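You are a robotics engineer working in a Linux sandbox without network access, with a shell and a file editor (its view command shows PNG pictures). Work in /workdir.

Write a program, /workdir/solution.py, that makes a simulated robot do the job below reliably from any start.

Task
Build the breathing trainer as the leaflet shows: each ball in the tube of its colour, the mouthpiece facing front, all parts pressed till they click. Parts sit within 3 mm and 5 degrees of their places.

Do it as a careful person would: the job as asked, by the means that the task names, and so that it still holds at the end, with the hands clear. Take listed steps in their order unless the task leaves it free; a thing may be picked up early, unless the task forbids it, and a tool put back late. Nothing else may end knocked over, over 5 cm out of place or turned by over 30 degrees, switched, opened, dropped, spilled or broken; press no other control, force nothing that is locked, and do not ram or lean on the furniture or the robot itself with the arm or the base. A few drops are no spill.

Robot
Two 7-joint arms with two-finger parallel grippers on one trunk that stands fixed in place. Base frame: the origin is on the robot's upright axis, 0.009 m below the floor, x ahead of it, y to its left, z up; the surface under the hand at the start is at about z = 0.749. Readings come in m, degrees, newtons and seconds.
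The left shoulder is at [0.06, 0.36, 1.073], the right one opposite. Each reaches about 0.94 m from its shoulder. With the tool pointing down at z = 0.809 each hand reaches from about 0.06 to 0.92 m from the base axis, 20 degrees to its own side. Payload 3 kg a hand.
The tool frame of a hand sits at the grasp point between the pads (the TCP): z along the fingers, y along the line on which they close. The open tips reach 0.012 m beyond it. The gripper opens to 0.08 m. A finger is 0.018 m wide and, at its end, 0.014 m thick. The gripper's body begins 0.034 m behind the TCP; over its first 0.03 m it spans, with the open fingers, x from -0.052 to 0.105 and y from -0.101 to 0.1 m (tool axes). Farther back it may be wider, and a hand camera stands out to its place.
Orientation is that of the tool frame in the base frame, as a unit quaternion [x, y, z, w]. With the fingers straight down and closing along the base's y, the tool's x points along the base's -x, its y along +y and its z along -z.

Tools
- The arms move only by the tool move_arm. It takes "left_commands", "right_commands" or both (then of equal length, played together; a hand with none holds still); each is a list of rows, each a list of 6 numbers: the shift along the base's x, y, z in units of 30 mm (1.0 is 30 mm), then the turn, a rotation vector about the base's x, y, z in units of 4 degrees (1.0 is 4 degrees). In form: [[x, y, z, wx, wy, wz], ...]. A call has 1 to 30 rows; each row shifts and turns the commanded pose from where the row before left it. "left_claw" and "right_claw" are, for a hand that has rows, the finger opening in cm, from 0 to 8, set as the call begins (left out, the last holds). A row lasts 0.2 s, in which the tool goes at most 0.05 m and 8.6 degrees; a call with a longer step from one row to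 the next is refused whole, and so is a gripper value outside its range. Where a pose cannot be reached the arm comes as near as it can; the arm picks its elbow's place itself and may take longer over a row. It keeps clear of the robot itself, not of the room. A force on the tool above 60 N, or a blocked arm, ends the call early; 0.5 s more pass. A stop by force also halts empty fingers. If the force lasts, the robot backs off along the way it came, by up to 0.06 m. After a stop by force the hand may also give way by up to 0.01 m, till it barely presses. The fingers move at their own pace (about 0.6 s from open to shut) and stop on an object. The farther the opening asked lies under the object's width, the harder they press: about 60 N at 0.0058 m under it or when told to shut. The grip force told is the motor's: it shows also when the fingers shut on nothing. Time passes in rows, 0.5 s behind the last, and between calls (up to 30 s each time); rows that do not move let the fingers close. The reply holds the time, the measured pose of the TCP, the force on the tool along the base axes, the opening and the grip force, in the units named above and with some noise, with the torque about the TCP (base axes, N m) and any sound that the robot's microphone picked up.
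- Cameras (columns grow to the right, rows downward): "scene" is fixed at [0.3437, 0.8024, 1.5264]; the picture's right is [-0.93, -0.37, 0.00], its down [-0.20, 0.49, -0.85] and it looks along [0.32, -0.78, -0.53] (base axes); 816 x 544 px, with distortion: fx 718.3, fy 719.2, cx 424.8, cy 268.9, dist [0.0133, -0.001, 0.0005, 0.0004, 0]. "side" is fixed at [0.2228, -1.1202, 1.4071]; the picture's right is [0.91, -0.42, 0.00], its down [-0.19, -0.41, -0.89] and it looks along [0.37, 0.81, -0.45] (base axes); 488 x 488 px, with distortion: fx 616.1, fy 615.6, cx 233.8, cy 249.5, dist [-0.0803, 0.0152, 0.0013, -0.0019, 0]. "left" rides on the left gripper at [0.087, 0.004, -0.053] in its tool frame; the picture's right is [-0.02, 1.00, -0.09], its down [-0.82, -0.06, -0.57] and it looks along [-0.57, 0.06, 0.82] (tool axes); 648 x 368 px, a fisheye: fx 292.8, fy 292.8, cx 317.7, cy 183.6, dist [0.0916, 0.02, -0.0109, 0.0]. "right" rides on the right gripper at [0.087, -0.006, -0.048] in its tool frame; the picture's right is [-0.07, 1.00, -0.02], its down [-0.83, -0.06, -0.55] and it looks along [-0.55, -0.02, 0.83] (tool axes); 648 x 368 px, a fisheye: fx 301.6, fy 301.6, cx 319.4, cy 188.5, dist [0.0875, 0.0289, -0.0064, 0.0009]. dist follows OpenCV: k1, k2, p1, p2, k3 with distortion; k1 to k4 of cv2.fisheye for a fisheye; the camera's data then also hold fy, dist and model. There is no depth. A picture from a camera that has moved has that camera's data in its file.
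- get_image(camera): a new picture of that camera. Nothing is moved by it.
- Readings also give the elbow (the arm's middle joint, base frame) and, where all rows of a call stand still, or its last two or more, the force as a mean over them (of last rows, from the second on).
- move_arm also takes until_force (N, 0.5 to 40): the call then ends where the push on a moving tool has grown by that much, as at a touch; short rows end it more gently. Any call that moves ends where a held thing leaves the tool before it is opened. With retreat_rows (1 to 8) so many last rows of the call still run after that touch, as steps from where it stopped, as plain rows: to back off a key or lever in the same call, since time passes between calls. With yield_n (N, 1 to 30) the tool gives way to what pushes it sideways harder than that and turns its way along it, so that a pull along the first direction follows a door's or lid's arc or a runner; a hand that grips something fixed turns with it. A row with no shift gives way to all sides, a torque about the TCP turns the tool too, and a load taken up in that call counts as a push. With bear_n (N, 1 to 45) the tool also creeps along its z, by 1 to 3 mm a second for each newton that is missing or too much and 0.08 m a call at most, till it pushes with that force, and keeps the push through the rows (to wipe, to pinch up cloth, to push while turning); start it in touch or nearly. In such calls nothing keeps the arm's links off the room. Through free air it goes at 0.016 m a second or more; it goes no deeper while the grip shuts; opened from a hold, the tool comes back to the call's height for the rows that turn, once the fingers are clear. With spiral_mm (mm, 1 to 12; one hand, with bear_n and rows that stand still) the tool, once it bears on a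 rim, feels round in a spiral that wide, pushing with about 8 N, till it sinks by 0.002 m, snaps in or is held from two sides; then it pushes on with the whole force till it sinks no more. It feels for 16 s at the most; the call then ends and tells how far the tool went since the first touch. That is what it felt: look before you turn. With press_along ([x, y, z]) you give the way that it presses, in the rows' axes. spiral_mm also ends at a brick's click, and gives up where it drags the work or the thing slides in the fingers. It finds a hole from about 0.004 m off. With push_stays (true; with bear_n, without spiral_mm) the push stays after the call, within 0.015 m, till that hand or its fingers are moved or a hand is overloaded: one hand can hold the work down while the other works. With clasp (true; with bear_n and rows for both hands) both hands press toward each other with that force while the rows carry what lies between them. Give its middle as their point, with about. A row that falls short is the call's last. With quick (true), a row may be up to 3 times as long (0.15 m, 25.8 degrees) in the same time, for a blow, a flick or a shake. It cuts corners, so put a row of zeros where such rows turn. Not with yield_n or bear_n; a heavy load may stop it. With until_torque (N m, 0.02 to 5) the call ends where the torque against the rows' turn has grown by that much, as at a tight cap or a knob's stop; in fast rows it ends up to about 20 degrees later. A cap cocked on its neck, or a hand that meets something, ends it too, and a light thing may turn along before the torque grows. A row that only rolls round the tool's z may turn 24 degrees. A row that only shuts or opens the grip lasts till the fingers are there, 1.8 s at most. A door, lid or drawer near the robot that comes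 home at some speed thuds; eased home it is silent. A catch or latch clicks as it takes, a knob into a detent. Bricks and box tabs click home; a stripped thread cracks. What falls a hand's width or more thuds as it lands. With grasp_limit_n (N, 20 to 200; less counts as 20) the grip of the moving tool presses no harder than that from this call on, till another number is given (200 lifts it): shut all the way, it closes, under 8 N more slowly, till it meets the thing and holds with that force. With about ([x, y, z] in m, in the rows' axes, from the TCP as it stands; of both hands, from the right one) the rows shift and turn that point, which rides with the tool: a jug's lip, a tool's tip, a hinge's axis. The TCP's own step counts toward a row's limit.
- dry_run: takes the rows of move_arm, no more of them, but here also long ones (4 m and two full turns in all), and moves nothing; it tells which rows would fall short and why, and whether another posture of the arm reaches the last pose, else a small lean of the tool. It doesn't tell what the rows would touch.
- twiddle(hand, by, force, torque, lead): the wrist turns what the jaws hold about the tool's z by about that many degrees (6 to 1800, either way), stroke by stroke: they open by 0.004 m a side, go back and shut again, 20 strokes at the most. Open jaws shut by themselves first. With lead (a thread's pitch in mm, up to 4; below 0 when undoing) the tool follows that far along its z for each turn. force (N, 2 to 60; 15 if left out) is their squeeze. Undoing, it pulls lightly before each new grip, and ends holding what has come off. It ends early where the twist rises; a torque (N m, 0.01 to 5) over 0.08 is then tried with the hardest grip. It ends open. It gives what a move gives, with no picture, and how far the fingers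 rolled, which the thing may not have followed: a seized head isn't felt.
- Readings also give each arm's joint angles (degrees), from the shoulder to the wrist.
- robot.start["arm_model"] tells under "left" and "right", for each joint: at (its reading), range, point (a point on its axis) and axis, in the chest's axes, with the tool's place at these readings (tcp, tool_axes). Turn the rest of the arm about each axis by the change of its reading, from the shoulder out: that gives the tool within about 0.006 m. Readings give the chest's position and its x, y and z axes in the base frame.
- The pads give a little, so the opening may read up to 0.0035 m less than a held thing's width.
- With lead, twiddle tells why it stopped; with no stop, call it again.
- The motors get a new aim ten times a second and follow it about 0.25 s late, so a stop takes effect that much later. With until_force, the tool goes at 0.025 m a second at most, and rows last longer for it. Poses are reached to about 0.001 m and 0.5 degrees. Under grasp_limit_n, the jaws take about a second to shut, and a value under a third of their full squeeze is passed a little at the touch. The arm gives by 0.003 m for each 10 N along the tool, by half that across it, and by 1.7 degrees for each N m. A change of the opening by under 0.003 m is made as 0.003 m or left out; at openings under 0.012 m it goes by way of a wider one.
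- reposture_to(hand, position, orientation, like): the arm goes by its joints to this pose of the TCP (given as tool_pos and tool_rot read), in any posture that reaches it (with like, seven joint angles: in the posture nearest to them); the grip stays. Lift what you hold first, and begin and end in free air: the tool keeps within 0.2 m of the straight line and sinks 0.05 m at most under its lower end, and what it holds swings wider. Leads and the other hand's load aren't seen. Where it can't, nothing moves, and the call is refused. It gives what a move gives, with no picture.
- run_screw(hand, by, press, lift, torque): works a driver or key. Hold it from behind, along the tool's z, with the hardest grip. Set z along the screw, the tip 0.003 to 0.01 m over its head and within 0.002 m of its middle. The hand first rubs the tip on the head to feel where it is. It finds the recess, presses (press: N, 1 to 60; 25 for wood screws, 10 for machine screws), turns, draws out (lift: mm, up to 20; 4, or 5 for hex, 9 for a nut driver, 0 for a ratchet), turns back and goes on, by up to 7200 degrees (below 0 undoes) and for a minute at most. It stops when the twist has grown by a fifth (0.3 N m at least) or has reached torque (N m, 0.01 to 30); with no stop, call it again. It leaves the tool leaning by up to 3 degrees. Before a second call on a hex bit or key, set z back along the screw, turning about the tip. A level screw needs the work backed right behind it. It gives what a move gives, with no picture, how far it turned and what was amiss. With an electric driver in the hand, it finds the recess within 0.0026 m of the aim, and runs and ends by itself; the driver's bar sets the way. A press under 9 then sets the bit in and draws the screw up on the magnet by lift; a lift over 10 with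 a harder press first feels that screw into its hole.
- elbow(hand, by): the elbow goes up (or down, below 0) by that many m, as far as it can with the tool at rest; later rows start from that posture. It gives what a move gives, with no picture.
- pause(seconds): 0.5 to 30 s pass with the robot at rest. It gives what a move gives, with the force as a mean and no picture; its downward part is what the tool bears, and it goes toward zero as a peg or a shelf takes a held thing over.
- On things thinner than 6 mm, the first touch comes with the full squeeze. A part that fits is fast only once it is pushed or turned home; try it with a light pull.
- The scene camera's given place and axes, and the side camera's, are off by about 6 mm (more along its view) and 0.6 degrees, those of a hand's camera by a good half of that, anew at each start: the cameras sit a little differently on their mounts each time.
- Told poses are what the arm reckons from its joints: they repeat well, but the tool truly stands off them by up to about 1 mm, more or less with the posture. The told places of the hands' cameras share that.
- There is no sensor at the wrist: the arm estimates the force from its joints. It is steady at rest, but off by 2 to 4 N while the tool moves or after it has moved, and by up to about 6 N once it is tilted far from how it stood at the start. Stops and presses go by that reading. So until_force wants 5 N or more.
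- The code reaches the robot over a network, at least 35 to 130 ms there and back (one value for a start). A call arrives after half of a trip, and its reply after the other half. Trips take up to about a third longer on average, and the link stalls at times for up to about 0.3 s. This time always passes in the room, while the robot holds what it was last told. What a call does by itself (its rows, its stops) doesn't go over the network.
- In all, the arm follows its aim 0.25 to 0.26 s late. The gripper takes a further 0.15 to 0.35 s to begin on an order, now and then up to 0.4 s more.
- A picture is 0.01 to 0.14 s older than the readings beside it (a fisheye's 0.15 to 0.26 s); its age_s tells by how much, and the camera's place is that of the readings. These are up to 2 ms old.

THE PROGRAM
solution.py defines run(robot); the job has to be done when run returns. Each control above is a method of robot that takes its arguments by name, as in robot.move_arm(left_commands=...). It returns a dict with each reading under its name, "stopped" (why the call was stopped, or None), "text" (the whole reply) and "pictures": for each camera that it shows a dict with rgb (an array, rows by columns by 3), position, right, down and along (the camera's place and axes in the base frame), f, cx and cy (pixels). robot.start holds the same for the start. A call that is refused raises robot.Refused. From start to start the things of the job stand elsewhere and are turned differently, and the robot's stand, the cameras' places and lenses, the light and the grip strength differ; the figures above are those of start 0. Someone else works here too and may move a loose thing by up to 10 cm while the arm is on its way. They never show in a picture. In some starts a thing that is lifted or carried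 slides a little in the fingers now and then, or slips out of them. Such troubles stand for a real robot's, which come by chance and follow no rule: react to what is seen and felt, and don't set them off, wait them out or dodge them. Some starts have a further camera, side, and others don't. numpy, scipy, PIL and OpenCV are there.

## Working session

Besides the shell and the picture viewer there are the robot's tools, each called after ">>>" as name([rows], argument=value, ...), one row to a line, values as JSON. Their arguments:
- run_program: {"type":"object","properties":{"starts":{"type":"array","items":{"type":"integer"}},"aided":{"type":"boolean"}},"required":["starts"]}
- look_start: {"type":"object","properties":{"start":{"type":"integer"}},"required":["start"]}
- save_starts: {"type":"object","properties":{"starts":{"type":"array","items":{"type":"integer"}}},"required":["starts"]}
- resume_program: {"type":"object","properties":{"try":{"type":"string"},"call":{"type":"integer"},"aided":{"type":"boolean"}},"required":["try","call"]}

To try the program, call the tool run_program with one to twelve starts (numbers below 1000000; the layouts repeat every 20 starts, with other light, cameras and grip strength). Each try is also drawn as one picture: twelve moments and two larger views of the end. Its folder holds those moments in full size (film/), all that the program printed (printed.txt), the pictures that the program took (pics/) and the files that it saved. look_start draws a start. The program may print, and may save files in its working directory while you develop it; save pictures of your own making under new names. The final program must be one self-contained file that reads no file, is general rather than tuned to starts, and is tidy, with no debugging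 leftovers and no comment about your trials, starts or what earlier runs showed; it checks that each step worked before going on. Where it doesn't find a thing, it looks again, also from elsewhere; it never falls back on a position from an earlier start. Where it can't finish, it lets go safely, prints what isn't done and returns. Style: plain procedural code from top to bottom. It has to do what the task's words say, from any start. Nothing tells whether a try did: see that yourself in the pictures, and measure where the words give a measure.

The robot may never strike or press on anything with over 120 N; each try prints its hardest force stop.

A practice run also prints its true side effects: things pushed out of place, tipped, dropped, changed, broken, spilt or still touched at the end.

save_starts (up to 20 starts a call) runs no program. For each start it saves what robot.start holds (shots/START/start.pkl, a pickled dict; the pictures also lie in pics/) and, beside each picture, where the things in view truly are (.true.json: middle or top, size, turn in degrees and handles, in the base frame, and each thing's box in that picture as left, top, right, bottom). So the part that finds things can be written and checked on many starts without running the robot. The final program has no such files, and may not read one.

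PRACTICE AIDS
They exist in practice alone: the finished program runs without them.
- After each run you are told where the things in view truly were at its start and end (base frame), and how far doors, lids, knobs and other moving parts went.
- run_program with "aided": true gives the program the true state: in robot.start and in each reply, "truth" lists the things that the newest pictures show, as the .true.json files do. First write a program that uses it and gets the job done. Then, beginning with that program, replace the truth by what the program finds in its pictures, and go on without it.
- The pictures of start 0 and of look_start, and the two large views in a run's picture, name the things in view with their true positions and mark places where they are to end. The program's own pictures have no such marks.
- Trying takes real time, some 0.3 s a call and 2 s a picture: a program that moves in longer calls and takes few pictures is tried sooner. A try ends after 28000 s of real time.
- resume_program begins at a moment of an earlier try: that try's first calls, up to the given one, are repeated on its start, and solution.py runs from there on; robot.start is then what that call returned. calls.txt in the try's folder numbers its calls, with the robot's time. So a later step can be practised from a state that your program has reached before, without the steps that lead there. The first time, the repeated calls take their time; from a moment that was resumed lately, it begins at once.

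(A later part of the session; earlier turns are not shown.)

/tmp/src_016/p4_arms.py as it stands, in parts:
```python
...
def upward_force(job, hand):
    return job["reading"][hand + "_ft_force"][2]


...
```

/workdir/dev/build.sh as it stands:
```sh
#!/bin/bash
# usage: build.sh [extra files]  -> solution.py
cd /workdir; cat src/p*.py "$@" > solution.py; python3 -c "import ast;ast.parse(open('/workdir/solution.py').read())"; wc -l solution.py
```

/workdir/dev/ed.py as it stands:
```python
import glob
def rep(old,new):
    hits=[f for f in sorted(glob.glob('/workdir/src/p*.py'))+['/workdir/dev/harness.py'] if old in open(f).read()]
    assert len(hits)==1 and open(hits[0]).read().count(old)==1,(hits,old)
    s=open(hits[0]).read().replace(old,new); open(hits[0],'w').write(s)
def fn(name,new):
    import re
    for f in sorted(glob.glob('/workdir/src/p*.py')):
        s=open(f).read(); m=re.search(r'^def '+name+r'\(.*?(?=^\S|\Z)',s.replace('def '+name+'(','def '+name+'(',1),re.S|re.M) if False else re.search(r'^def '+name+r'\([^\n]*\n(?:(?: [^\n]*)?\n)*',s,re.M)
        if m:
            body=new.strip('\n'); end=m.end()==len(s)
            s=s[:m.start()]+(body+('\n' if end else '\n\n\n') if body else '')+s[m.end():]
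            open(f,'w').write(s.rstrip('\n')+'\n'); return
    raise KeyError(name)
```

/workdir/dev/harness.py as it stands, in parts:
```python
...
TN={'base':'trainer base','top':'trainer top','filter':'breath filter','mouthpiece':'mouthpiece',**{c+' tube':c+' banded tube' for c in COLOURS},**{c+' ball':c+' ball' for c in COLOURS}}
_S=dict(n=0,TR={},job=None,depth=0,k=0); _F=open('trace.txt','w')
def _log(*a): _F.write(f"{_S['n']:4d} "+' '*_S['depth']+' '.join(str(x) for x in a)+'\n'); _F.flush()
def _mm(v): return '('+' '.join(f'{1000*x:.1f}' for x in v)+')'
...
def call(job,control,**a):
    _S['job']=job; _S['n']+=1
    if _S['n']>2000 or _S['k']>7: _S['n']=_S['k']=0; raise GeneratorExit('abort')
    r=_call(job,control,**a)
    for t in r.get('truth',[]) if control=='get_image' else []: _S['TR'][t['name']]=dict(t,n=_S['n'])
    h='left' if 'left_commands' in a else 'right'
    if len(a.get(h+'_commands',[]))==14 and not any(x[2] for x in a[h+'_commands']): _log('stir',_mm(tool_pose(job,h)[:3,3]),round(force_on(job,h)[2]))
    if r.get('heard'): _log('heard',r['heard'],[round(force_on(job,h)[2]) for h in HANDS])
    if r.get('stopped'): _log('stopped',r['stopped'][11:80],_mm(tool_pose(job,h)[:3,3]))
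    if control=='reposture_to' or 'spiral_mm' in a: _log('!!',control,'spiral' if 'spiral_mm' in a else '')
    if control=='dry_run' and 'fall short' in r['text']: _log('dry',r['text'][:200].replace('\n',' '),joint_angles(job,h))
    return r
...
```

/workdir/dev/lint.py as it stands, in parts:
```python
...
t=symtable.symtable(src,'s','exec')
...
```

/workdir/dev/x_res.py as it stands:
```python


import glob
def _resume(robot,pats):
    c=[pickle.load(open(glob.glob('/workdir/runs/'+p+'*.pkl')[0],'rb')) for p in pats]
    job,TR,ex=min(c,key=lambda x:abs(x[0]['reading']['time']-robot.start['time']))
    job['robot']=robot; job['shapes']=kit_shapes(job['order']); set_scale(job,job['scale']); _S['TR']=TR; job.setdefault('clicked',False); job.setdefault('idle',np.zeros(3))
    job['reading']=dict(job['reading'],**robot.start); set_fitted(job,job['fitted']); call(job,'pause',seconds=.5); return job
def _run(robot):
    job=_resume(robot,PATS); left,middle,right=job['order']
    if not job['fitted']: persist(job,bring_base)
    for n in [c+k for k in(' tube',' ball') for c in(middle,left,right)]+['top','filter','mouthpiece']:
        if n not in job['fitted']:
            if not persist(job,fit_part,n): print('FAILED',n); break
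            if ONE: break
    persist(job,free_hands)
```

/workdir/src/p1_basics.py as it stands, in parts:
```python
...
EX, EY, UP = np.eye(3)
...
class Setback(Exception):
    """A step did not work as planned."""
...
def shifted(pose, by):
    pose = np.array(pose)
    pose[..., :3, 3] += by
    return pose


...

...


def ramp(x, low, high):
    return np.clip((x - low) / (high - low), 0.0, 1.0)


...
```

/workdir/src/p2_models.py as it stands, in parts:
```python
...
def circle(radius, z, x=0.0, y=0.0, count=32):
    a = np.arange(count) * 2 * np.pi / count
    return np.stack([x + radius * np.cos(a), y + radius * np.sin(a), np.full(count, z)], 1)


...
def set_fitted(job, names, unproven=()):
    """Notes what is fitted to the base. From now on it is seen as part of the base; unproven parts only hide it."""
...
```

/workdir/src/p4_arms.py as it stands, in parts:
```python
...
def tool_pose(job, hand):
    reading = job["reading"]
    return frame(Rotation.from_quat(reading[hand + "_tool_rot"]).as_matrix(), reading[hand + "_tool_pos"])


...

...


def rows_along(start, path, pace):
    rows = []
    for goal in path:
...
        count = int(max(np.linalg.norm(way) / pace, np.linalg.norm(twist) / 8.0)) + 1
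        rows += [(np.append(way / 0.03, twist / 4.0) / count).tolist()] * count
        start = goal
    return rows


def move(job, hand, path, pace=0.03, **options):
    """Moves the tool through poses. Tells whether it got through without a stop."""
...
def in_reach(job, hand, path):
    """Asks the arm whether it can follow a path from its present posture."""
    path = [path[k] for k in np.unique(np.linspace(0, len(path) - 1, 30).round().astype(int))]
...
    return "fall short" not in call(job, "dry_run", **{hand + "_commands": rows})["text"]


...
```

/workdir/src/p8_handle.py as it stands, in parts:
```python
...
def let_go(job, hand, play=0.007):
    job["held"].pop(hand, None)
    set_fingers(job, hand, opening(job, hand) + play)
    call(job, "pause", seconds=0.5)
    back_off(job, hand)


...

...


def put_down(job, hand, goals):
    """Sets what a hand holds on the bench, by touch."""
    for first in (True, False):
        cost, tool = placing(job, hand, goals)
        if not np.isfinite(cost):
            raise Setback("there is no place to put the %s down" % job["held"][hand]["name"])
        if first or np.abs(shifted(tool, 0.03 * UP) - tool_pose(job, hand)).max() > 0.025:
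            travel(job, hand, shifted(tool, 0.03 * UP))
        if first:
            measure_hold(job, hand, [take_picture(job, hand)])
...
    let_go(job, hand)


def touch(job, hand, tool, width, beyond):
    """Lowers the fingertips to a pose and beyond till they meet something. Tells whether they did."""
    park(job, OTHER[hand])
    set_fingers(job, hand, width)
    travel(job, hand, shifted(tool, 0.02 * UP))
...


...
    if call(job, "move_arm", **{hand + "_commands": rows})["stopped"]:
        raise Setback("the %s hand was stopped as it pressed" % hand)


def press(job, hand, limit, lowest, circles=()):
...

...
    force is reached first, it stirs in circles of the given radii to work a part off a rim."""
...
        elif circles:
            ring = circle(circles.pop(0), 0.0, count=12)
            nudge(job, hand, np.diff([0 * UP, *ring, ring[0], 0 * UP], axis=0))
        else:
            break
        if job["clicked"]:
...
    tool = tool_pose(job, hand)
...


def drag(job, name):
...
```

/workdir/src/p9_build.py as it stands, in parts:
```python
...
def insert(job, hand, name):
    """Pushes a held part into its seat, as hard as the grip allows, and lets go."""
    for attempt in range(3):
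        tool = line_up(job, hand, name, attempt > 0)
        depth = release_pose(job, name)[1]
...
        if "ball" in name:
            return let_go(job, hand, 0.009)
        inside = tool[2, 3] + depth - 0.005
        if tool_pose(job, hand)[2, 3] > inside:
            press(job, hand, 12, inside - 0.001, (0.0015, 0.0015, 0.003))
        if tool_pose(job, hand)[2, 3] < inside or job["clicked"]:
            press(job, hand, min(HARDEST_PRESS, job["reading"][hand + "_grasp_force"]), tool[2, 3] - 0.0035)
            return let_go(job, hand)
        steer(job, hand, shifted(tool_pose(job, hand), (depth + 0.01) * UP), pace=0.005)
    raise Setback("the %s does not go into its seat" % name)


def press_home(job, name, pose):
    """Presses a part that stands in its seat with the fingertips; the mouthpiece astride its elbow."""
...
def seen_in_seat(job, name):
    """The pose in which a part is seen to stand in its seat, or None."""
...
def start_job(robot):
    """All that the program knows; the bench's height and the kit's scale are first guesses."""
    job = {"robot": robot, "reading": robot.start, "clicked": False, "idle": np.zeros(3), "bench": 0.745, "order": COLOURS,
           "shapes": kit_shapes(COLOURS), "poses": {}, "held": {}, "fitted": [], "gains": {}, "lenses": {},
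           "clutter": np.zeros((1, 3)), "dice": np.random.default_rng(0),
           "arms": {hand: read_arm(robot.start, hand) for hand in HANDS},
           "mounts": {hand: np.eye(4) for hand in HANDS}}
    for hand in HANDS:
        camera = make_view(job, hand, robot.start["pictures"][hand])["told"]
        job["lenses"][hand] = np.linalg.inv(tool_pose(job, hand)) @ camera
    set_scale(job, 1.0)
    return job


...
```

```bash
cd /workdir && head -2 runs/019_start12/calls.txt; sed -n 708,714p runs/019_start12/calls.txt; cat > /tmp/e.py <<'EOF'
exec(open('/workdir/dev/ed.py').read())
fn('upward_force','''
def force_on(job, hand):
    """The force on a tool, less what was read just before it last felt its way down."""
    return job["reading"][hand + "_ft_force"] - job["idle"]
''')
rep('''"clicked": False,''','''"clicked": False, "idle": np.zeros(3),''')
rep('''def put_down(job''','''def feel_down(job, hand, goal):
    """Goes slowly toward a pose till the tool meets something. Tells whether it did."""
    job["idle"] = np.array(job["reading"][hand + "_ft_force"])
    return not move(job, hand, [goal], pace=0.002, until_force=6)


def put_down(job''')
rep('''    move(job, hand, [shifted(tool, -0.005 * UP)], pace=0.002, until_force=5)''','''    feel_down(job, hand, shifted(tool, -0.005 * UP))''')
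rep('''    return not move(job, hand, [shifted(tool, -beyond * UP)], pace=0.002, until_force=6)''','''    return feel_down(job, hand, shifted(tool, -beyond * UP))''')
rep('''        move(job, hand, [tool], pace=0.002, until_force=7)''','''        feel_down(job, hand, tool)''')
fn('nudge','''
def nudge(job, hand, steps, twist=(0.0, 0.0, 0.0)):
    """Shifts and turns the pose that the arm aims at, which lies beyond the tool while it presses."""
    rows = [np.append(step / 0.03, np.divide(twist, 4.0 * len(steps))).tolist() for step in steps]
    if call(job, "move_arm", **{hand + "_commands": rows})["stopped"]:
        raise Setback("the %s hand was stopped as it pressed" % hand)
''')
fn('press','''
def press(job, hand, limit, lowest, circles=()):
    """Pushes straight down till a little past a click, or to a force or a height; then eases off.

    The arm bends under the push, so its sideways force and its turn are taken out as it goes. Where the
    force is reached first, it stirs in circles of the given radii to work a part off a rim."""
    start, aimed, turned, circles = tool_pose(job, hand), np.zeros(3), np.zeros(3), list(circles)
    while tool_pose(job, hand)[2, 3] > lowest and aimed[2] > -0.06:
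        tool, force = tool_pose(job, hand), force_on(job, hand)
        if force[2] < limit:
            step = 0.00015 * force + 0.5 * (start - tool)[:3, 3]
            step[2] = -np.clip((limit - force[2]) / 5000, 0.001, 0.002)
            twist = 0.7 * twist_between(tool, start)
            aimed, turned = aimed + step, turned + twist
            nudge(job, hand, [step], twist)
        elif circles:
            ring = circle(circles.pop(0), 0.0, count=12)
            nudge(job, hand, np.diff([0 * UP, *ring, ring[0], 0 * UP], axis=0))
        else:
            break
        if job["clicked"]:
            limit, circles = min(limit, force_on(job, hand)[2] + 6), []
    tool = tool_pose(job, hand)
    nudge(job, hand, [((tool - start)[:3, 3] - aimed) / 6] * 6, twist_between(start, tool) - turned)
''')
rep('''def ramp(x''','''def twist_between(a, b):
    """The rotation vector that takes pose a to pose b."""
    return Rotation.from_matrix(b[:3, :3] @ a[:3, :3].T).as_rotvec(degrees=True)


def ramp(x''')
rep('''        way = goal[:3, 3] - start[:3, 3]
        twist = Rotation.from_matrix(goal[:3, :3] @ start[:3, :3].T).as_rotvec(degrees=True)
''','''        way, twist = (goal - start)[:3, 3], twist_between(start, goal)
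''')
rep('''    rows = []
    for a, b in zip([tool_pose(job, hand)] + path, path):
        twist = Rotation.from_matrix(b[:3, :3] @ a[:3, :3].T).as_rotvec(degrees=True)
        rows.append(np.append((b[:3, 3] - a[:3, 3]) / 0.03, twist / 4.0).tolist())
''','''    rows = [np.append((b - a)[:3, 3] / 0.03, twist_between(a, b) / 4.0).tolist()
            for a, b in zip([tool_pose(job, hand)] + path, path)]
''')
s=open('/workdir/dev/harness.py').read().replace('upward_force(job,h)','force_on(job,h)[2]'); open('/workdir/dev/harness.py','w').write(s)
EOF
python3 /tmp/e.py; sed -i "s/job.setdefault('clicked',False)/job.setdefault('clicked',False); job.setdefault('idle',np.zeros(3))/" dev/x_res.py; python3 dev/lint.py
cat > /tmp/x.py <<'EOF'
def _state(job,h,n,T):
    call(job,'get_image',camera=h); t=_S['TR'][TN[n]]; f=_S['TR']['breath filter']
    _log(_mm((tool_pose(job,h)-T)[:3,3]),twist_between(T,tool_pose(job,h)).round(1),force_on(job,h).round(0),t['centre'],t['tilt'],f['centre'][:2],f['tilt'])
def run(robot):
    job=_resume(robot,['019_start12/d0030']); h='right'; n='mouthpiece'
    tool=tool_pose(job,h); tool[:3,3]=(.5792,-.0303,.8148)
    _n=nudge
    def nn(job,h,*a): _n(job,h,*a); _state(job,h,n,tool)
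    globals()['nudge']=nn
    _state(job,h,n,tool); feel_down(job,h,tool); _state(job,h,n,tool)
    press(job,h,12,tool[2,3]+.007,(.0015,.0015,.003))
    press(job,h,30,tool[2,3]-.0035)
    let_go(job,h); set_fitted(job,job['fitted'],[n]); p=seen_in_seat(job,n)
    if not job['clicked']: press_home(job,n,p)
EOF
cat dev/harness.py dev/x_res.py /tmp/x.py > /tmp/xx.py; dev/build.sh /tmp/xx.py
```

```text
1 2.2 s dry_run
2 7.5 s move_arm
708 1101.7 s pause
709 1101.8 s get_image
710 1104.2 s move_arm
711 1105.3 s move_arm
712 1107.5 s move_arm
713 1108.3 s move_arm
714 1109.1 s move_arm
unused: []
long lines []
2237 solution.py
```

```bash
cd /workdir && cat /tmp/x.py && wc -l src/*.py && cat src/p8*.py
```

```text
def _state(job,h,n,T):
    call(job,'get_image',camera=h); t=_S['TR'][TN[n]]; f=_S['TR']['breath filter']
    _log(_mm((tool_pose(job,h)-T)[:3,3]),twist_between(T,tool_pose(job,h)).round(1),force_on(job,h).round(0),t['centre'],t['tilt'],f['centre'][:2],f['tilt'])
def run(robot):
    job=_resume(robot,['019_start12/d0030']); h='right'; n='mouthpiece'
    tool=tool_pose(job,h); tool[:3,3]=(.5792,-.0303,.8148)
    _n=nudge
    def nn(job,h,*a): _n(job,h,*a); _state(job,h,n,tool)
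    globals()['nudge']=nn
    _state(job,h,n,tool); feel_down(job,h,tool); _state(job,h,n,tool)
    press(job,h,12,tool[2,3]+.007,(.0015,.0015,.003))
    press(job,h,30,tool[2,3]-.0035)
    let_go(job,h); set_fitted(job,job['fitted'],[n]); p=seen_in_seat(job,n)
    if not job['clicked']: press_home(job,n,p)
    92 src/p1_basics.py
   252 src/p2_models.py
   399 src/p3_vision.py
   151 src/p4_arms.py
   226 src/p5_room.py
   266 src/p6_find.py
   201 src/p7_plan.py
   297 src/p8_handle.py
   241 src/p9_build.py
  2125 total


# ---------------------------------------------------------------- handling

HARDEST_PRESS = 53.0


def still_holds(job, hand):
    return hand in job["held"] and opening(job, hand) > 0.6 * job["held"][hand]["width"]


def grip(job, hand, name, width):
    """Shuts the fingers on a part and checks that they stop at its width."""
    set_fingers(job, hand, 0.0, grasp_limit_n=30 if "ball" in name else 200)
    call(job, "pause", seconds=0.5)
    if not -0.0055 < opening(job, hand) - width < 0.004:
        set_fingers(job, hand, max(width, opening(job, hand)) + PLAY)
        back_off(job, hand)
        raise Setback("the fingers did not get the %s" % name)


def take_hold(job, hand, name):
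    """Notes that a hand has a part; the fingers have centred it."""
    pose = np.linalg.inv(tool_pose(job, hand)) @ job["poses"][name]
    edges = apply(pose, job["models"][name]["at"])
    across = edges[(np.abs(edges[:, [0, 2]]) < 0.01).all(1), 1]
    pose[1, 3] -= (across.min(initial=0) + across.max(initial=0)) / 2
    job["clicked"] = False
    job["held"] = {hand: {"name": name, "pose": pose, "width": opening(job, hand), "lay": job["poses"][name]}}


def back_off(job, hand, distance=0.05):
    """Draws the fingers back along their length."""
    steer(job, hand, tool_pose(job, hand) @ frame(position=-distance * UP), pace=0.01)


def let_go(job, hand, play=0.007):
    job["held"].pop(hand, None)
    set_fingers(job, hand, opening(job, hand) + play)
    call(job, "pause", seconds=0.5)
    back_off(job, hand)


def slid_pose(job, hand, views):
    """The agreement and pose that a held part has at best if it slid or swivelled in the fingers."""
    hold, tool, found = job["held"][hand], tool_pose(job, hand), []
    slides = np.array(list(product(np.arange(-8, 9), [0], np.arange(-8, 9)))) * 0.003
    for tilt in range(-40, 41, 8):
        guesses = tool @ frame(turn(EY, tilt)) @ shifted([hold["pose"]] * len(slides), slides)
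        scores = paint_score(job, hold["name"], guesses, views) - 3 * np.linalg.norm(slides, axis=1)
        for guess, freedom in product(guesses[np.argsort(-scores)[:2]], [2.0] if tilt else [2.0, 0.02]):
            spread = (0.001, 0.0001, 0.001, 0.02, freedom, 0.1 * freedom)
            pose, agreed = fit(job, hold["name"], guess, views, tool, spread, (9, 6, 4, 2))
            found.append((agreed - 0.015 * freedom, pose))
    return best_first(found)[0]


def measure_hold(job, hand, views):
    """Measures how a part sits in the fingers; one picture must be clear about a change. Tells of a likely slide."""
    if not still_holds(job, hand):
        raise Setback("a part left the fingers")
    hold, tool = job["held"][hand], tool_pose(job, hand)
    name, corners = hold["name"], job["models"][hold["name"]]["corners"]
    if "ball" in name:
        return False
    pose, agreed = fit(job, name, tool @ hold["pose"], views, tool, [0.0001] * 3 + [0.02] * 3, (3, 2))
    rival, slid = slid_pose(job, hand, views)
    far = np.linalg.norm(apply(slid, corners) - apply(pose, corners), axis=1).max() > 0.004
    proven = rival > max(agreed + 0.03, 0.3) if len(views) > 1 else far and rival > agreed + 0.25
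    job["poses"][name] = slid if proven else pose
    hold["pose"] = np.linalg.inv(tool) @ job["poses"][name]
    return far and rival > agreed + 0.1


def check_hold(job, hand, doubt):
    """Looks at what a hand holds; in doubt, also from the side with the other hand. Gives the pictures."""
    views = [take_picture(job, hand)]
    if measure_hold(job, hand, views) or doubt:
        middle = middle_of(job, job["held"][hand]["name"])
        views += peek(job, OTHER[hand], middle, unit(middle - camera_pose(job, views[0])[:3, 3]))
        measure_hold(job, hand, views)
    return views


def pick(job, name, route, views):
    """Takes a part up, after a last look from just above it."""
    hand, width = route["hand"], route["width"]
    park(job, OTHER[hand])
    set_fingers(job, hand, width + PLAY)
    travel(job, hand, job["poses"][name] @ route["grasp"] @ frame(position=-HOVER * UP))
    view = take_picture(job, hand)
    pose = fit_on_bench(job, name, job["poses"][name], views + [view], (4, 2))[0]
    if fit_on_bench(job, name, pose, [view], (3, 2))[1] < 0.3:
        raise Setback("the %s is no longer where it was" % name)
    set_pose(job, name, pose)
    tool = above_floor(job, name, pose, (pose @ route["grasp"])[None], width)[0][0]
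    steer(job, hand, tool @ frame(position=-0.025 * UP), until_force=8)
    move(job, hand, [tool], until_force=8)
    if np.linalg.norm((tool_pose(job, hand) - tool)[:3, 3]) > 0.004:
        back_off(job, hand)
        raise Setback("the fingers met something on their way to the %s" % name)
    grip(job, hand, name, width)
    take_hold(job, hand, name)
    steer(job, hand, shifted(tool, 0.025 * UP), pace=0.008)
    measure_hold(job, hand, [take_picture(job, hand)])


def hand_over(job, giver, grasps, costs):
    """Passes a part, low over a free place, to the other hand, which takes it by a grasp that suits its seat."""
    hold, taker = job["held"][giver], OTHER[giver]
    name, give = hold["name"], np.linalg.inv(hold["pose"])
    cost, k, pose = plan_handover(job, giver, give, hold["width"], grasps, costs, 20)
    if not np.isfinite(cost):
        raise Setback("the %s can't be passed on as it is held" % name)
    grasp, width = grasps["tool"][k], grasps["width"][k]
    places = [spot + height * UP for _, spot in free_spots(job, obstacles(job), 0.04, 4, (0.66, 0.0, job["bench"]))
              for height in (0.08, 0.13, 0.19, 0.26)]
    pose = cheapest((cost + 1.0, pose), meeting(job, giver, give, grasp, places))[1]
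    travel(job, giver, pose @ give)
    set_fingers(job, taker, width + PLAY)
    travel(job, taker, pose @ grasp @ frame(position=-HOVER * UP))
    measure_hold(job, giver, [take_picture(job, hand) for hand in HANDS])
    tool = job["poses"][name] @ grasp
    points = apply(tool_pose(job, giver), hand_points(job, giver, hold["width"]))
    if clearance(hand_boxes(job, taker, width), [tool], points)[0] < 0.0005:
        raise Setback("the %s has slid too far to be passed on" % name)
    steer(job, taker, tool @ frame(position=-0.03 * UP), until_force=10)
    steer(job, taker, tool, until_force=10)
    grip(job, taker, name, width)
    take_hold(job, taker, name)
    job["held"][taker]["lay"] = hold["lay"]
    let_go(job, giver, PLAY)
    park(job, giver)


def get_hold(job, name, route, views):
    """Picks a part up and, if the route says so, passes it on. Gives the hand that holds it then."""
    pick(job, name, route, views)
    if route["onward"]:
        hand_over(job, route["hand"], *route["onward"])
    return next(iter(job["held"]))


def spare_places(job, name, lay, keep_free):
    """Goals (cost and pose) at which a part can wait in easy reach, upright or as it lay."""
    model, goals = job["models"][name], []
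    front = heading(job["poses"]["base"][:3, 0]) if job["fitted"] else -90.0
    points = np.vstack([obstacles(job, name), keep_free])
    for extra, rotation in [(0.0, np.eye(3))] + [(1.0, lay[:3, :3])] * bool(lay[2, 2] < 0.9):
        radius = np.linalg.norm(((model["corners"] - model["middle"]) @ rotation.T)[:, :2], axis=1).max()
        for cost, spot in free_spots(job, points, radius, 4, lay[:3, 3]):
            for yaw in [0] if model["round"] and not extra else range(-180, 180, 30):
                goals.append((cost + extra + abs(yaw) / 90 * (not extra),
                              resting(job, name, turn(UP, front + yaw) @ rotation, spot)))
    return goals


def feel_down(job, hand, goal):
    """Goes slowly toward a pose till the tool meets something. Tells whether it did."""
    job["idle"] = np.array(job["reading"][hand + "_ft_force"])
    return not move(job, hand, [goal], pace=0.002, until_force=6)


def put_down(job, hand, goals):
    """Sets what a hand holds on the bench, by touch."""
    for first in (True, False):
        cost, tool = placing(job, hand, goals)
        if not np.isfinite(cost):
            raise Setback("there is no place to put the %s down" % job["held"][hand]["name"])
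        if first or np.abs(shifted(tool, 0.03 * UP) - tool_pose(job, hand)).max() > 0.025:
            travel(job, hand, shifted(tool, 0.03 * UP))
        if first:
            measure_hold(job, hand, [take_picture(job, hand)])
    feel_down(job, hand, shifted(tool, -0.005 * UP))
    let_go(job, hand)


def touch(job, hand, tool, width, beyond):
    """Lowers the fingertips to a pose and beyond till they meet something. Tells whether they did."""
    park(job, OTHER[hand])
    set_fingers(job, hand, width)
    travel(job, hand, shifted(tool, 0.02 * UP))
    return feel_down(job, hand, shifted(tool, -beyond * UP))


def nudge(job, hand, steps, twist=(0.0, 0.0, 0.0)):
    """Shifts and turns the pose that the arm aims at, which lies beyond the tool while it presses."""
    rows = [np.append(step / 0.03, np.divide(twist, 4.0 * len(steps))).tolist() for step in steps]
    if call(job, "move_arm", **{hand + "_commands": rows})["stopped"]:
        raise Setback("the %s hand was stopped as it pressed" % hand)


def press(job, hand, limit, lowest, circles=()):
    """Pushes straight down till a little past a click, or to a force or a height; then eases off.

    The arm bends under the push, so its sideways force and its turn are taken out as it goes. Where the
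    force is reached first, it stirs in circles of the given radii to work a part off a rim."""
    start, aimed, turned, circles = tool_pose(job, hand), np.zeros(3), np.zeros(3), list(circles)
    while tool_pose(job, hand)[2, 3] > lowest and aimed[2] > -0.06:
        tool, force = tool_pose(job, hand), force_on(job, hand)
        if force[2] < limit:
            step = 0.00015 * force + 0.5 * (start - tool)[:3, 3]
            step[2] = -np.clip((limit - force[2]) / 5000, 0.001, 0.002)
            twist = 0.7 * twist_between(tool, start)
            aimed, turned = aimed + step, turned + twist
            nudge(job, hand, [step], twist)
        elif circles:
            ring = circle(circles.pop(0), 0.0, count=12)
            nudge(job, hand, np.diff([0 * UP, *ring, ring[0], 0 * UP], axis=0))
        else:
            break
        if job["clicked"]:
            limit, circles = min(limit, force_on(job, hand)[2] + 6), []
    tool = tool_pose(job, hand)
    nudge(job, hand, [((tool - start)[:3, 3] - aimed) / 6] * 6, twist_between(start, tool) - turned)


def drag(job, name):
    """Slides a flat part toward the arms under a fingertip."""
    pose, model, best = job["poses"][name], job["models"][name], (np.inf,)
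    skin, points = apply(pose, model["skin"]), obstacles(job, name)
    others, middle = cKDTree(points[:, :2]), middle_of(job, name)
    for length, bearing in product((0.13, 0.09, 0.05), range(90, 271, 15)):
        way = length * turn(UP, bearing) @ EX
        room = min(others.query((skin + share * way)[:, :2])[0].min() for share in (0.35, 0.7, 1.0))
        extra = 30 * max(0.72, reach_to(job, middle + way)) + 4 * ramp(room, 0.04, 0)
        if room > 0.005 and within_bench(job, middle + way) > 0.03 and extra < best[0]:
            spots = [middle + ahead * unit(way) for ahead in (0.014, 0.03, 0.045)]
            spots = [np.append(spot[:2], skin[:, 2].max()) for spot in spots if gap_to(job, name, spot) < -0.007]
            cost, hand, tool = fingertip_pose(job, spots, 0.01, points, range(-60, 61, 15), ways=[way])
            best = cheapest(best, (cost + extra, hand, tool, way))
    if not np.isfinite(best[0]):
        raise Setback("the %s can be neither gripped nor slid" % name)
    _, hand, tool, way = best
    if touch(job, hand, tool, 0.01, 0.006):
        move(job, hand, [shifted(tool_pose(job, hand), way)], pace=0.005, bear_n=7, press_along=[0, 0, -1])
        job["poses"][name] = shifted(pose, way)
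    steer(job, hand, shifted(tool_pose(job, hand), 0.04 * UP))


def relocate(job, name, goals, views, may_hand_over=False):
    """Carries a part to one of some goals on the bench. Tells whether there was a way to."""
    route = plan_route(job, name, goals, may_hand_over)
    if route:
        put_down(job, get_hold(job, name, route, views), goals)
    return bool(route)


def stand_up(job, name, views):
    """Sets a lying part upright on a free place. Tells whether there was a way to."""
    pose = job["poses"][name]
    goals = spare_places(job, name, frame(position=pose[:3, 3]), work_area(job, job["poses"]["base"]))
    return pose[2, 2] < 0.9 and "ball" not in name and relocate(job, name, goals, views, True)


def move_aside(job, name, keep_free):
    """Brings a loose part to a free place in easy reach. Tells whether there was a way to."""
    views = locate(job, name)
    if relocate(job, name, spare_places(job, name, job["poses"][name], keep_free), views):
        return True
    if name == "top":
        drag(job, name)
    return name == "top"


def work_area(job, base):
    """Points on the bench under and round a base, where the hands need room."""
    x, y = np.meshgrid(np.arange(-0.1, 0.101, 0.01), np.arange(-0.14, 0.081, 0.01))
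    return apply(base, np.stack([x.ravel(), y.ravel(), 0 * x.ravel()], 1) * job["scale"])


def note_loss(job, name):
    """Guesses where a part is that left the hand: in its seat if it was over it, else on the bench."""
    pose, model = job["poses"][name], job["models"][name]
    if name != "base" and np.linalg.norm((seat_of(job, name)[0] - pose)[:2, 3]) < 0.012:
        set_fitted(job, job["fitted"], [name])
    else:
        rest = max(model["rests"], key=lambda rest: rest @ pose[2, :3])
        set_pose(job, name, resting(job, name, swing(pose[:3, :3] @ rest, UP) @ pose[:3, :3], middle_of(job, name)))


def free_hands(job):
    """Lifts the hands off the work and sets down what one still holds."""
    call(job, "pause", seconds=1.0)
    for hand in sorted(HANDS, key=lambda hand: hand in job["held"]):
        if hand in job["held"] and (job["clicked"] or not still_holds(job, hand)):
            hold = job["held"].pop(hand)
            set_fingers(job, hand, hold["width"] + 0.007)
            note_loss(job, hold["name"])
        if hand in job["held"]:
            hold = job["held"][hand]
            move(job, hand, [shifted(tool_pose(job, hand), 0.02 * UP)], pace=0.01)
            keep_free = work_area(job, job["poses"]["base"])[:0 if hold["name"] == "base" else None]
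            put_down(job, hand, spare_places(job, hold["name"], hold["lay"], keep_free) + [(6.0, hold["lay"])])
        elif tool_pose(job, hand)[2, 3] < job["bench"] + 0.3:
            move(job, hand, [tool_pose(job, hand) @ frame(position=-0.03 * UP)], pace=0.01)
        park(job, hand)
```

>>> resume_program(try="019_start12", call=711, aided=true)

```text
start 12: the program crashed; ended at 1181 s after 95 calls; force stops 1, the hardest at 72 N; side effects: bt mouthpiece is still touched; picture: runs/021_start12/film.png
truly, at the start (base frame, m): trainer base middle [0.854, 0.12, 0.795], turned 8.0 degrees; red ball middle [0.783, -0.326, 0.764], turned 22.0 degrees; yellow ball middle [0.818, -0.226, 0.761], turned -102.0 degrees; green ball middle [0.808, -0.272, 0.761], turned -102.0 degrees; red banded tube middle [0.721, 0.149, 0.755], turned 71.0 degrees; yellow banded tube middle [0.821, -0.106, 0.79], turned -65.0 degrees; green banded tube middle [0.695, -0.144, 0.755], turned -155.0 degrees; trainer top middle [0.603, 0.132, 0.75], turned 50.0 degrees; breath filter middle [0.692, -0.238, 0.764], turned 38.0 degrees; mouthpiece middle [0.631, -0.339, 0.765], turned -71.0 degrees; white dust cap middle [0.583, 0.25, 0.749], turned -80.0 degrees; blue eye cup middle [0.571, 0.344, 0.761], turned -78.0 degrees; blue dust cap middle [0.681, 0.273, 0.749], turned -128.0 degrees; grooved post middle [0.759, 0.35, 0.829], turned -111.0 degrees; white eye cup middle [0.651, 0.383, 0.761], turned -56.0 degrees; ball holder middle [0.808, -0.272, 0.748], turned -102.0 degrees
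truly, at the end (base frame, m): trainer base middle [0.615, -0.031, 0.795], turned -90.0 degrees; yellow ball middle [0.627, -0.031, 0.761], turned -99.0 degrees; green ball middle [0.628, -0.071, 0.761], turned 18.0 degrees; red banded tube middle [0.627, 0.009, 0.8], turned 70.0 degrees; yellow banded tube middle [0.628, -0.031, 0.8], turned -125.0 degrees; green banded tube middle [0.628, -0.071, 0.8], turned -70.0 degrees; trainer top middle [0.637, -0.031, 0.849], turned -90.0 degrees; breath filter middle [0.581, -0.031, 0.786], turned -52.0 degrees; mouthpiece middle [0.573, -0.031, 0.819], turned -90.0 degrees; white dust cap middle [0.583, 0.25, 0.749], turned -80.0 degrees; top sign middle [0.593, 0.549, 0.766], turned -60.0 degrees; blue dust cap middle [0.681, 0.273, 0.749], turned -128.0 degrees; eye pad box middle [0.637, 0.708, 0.772], turned -97.0 degrees; ball holder middle [0.808, -0.272, 0.748], turned -102.0 degrees; eye pad box middle [0.613, 0.788, 0.772], turned -81.0 degrees; grooved post middle [0.784, 0.415, 0.829], turned -111.0 degrees
Traceback (most recent call last):
  File "solution.py", line 2237, in run
    if not job['clicked']: press_home(job,n,p)
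                           ~~~~~~~~~~^^^^^^^^^
  File "solution.py", line 2163, in g
    try: r=f(job,*a,**k)
           ~^^^^^^^^^^^^
  File "solution.py", line 2012, in press_home
    press(job, hand, HARDEST_PRESS, tool[2, 3] - 0.012)
    ~~~~~^^^^^^^^^^^^^^^^^^^^^^^^^^^^^^^^^^^^^^^^^^^^^^
  File "solution.py", line 2163, in g
    try: r=f(job,*a,**k)
           ~^^^^^^^^^^^^
  File "solution.py", line 1793, in press
    nudge(job, hand, [step], twist)
    ~~~~~^^^^^^^^^^^^^^^^^^^^^^^^^^
  File "solution.py", line 2231, in nn
    def nn(job,h,*a): _n(job,h,*a); _state(job,h,n,tool)
                      ~~^^^^^^^^^^
  File "solution.py", line 1777, in nudge
    raise Setback("the %s hand was stopped as it pressed" % hand)
<run_path>.Setback: the right hand was stopped as it pressed
```

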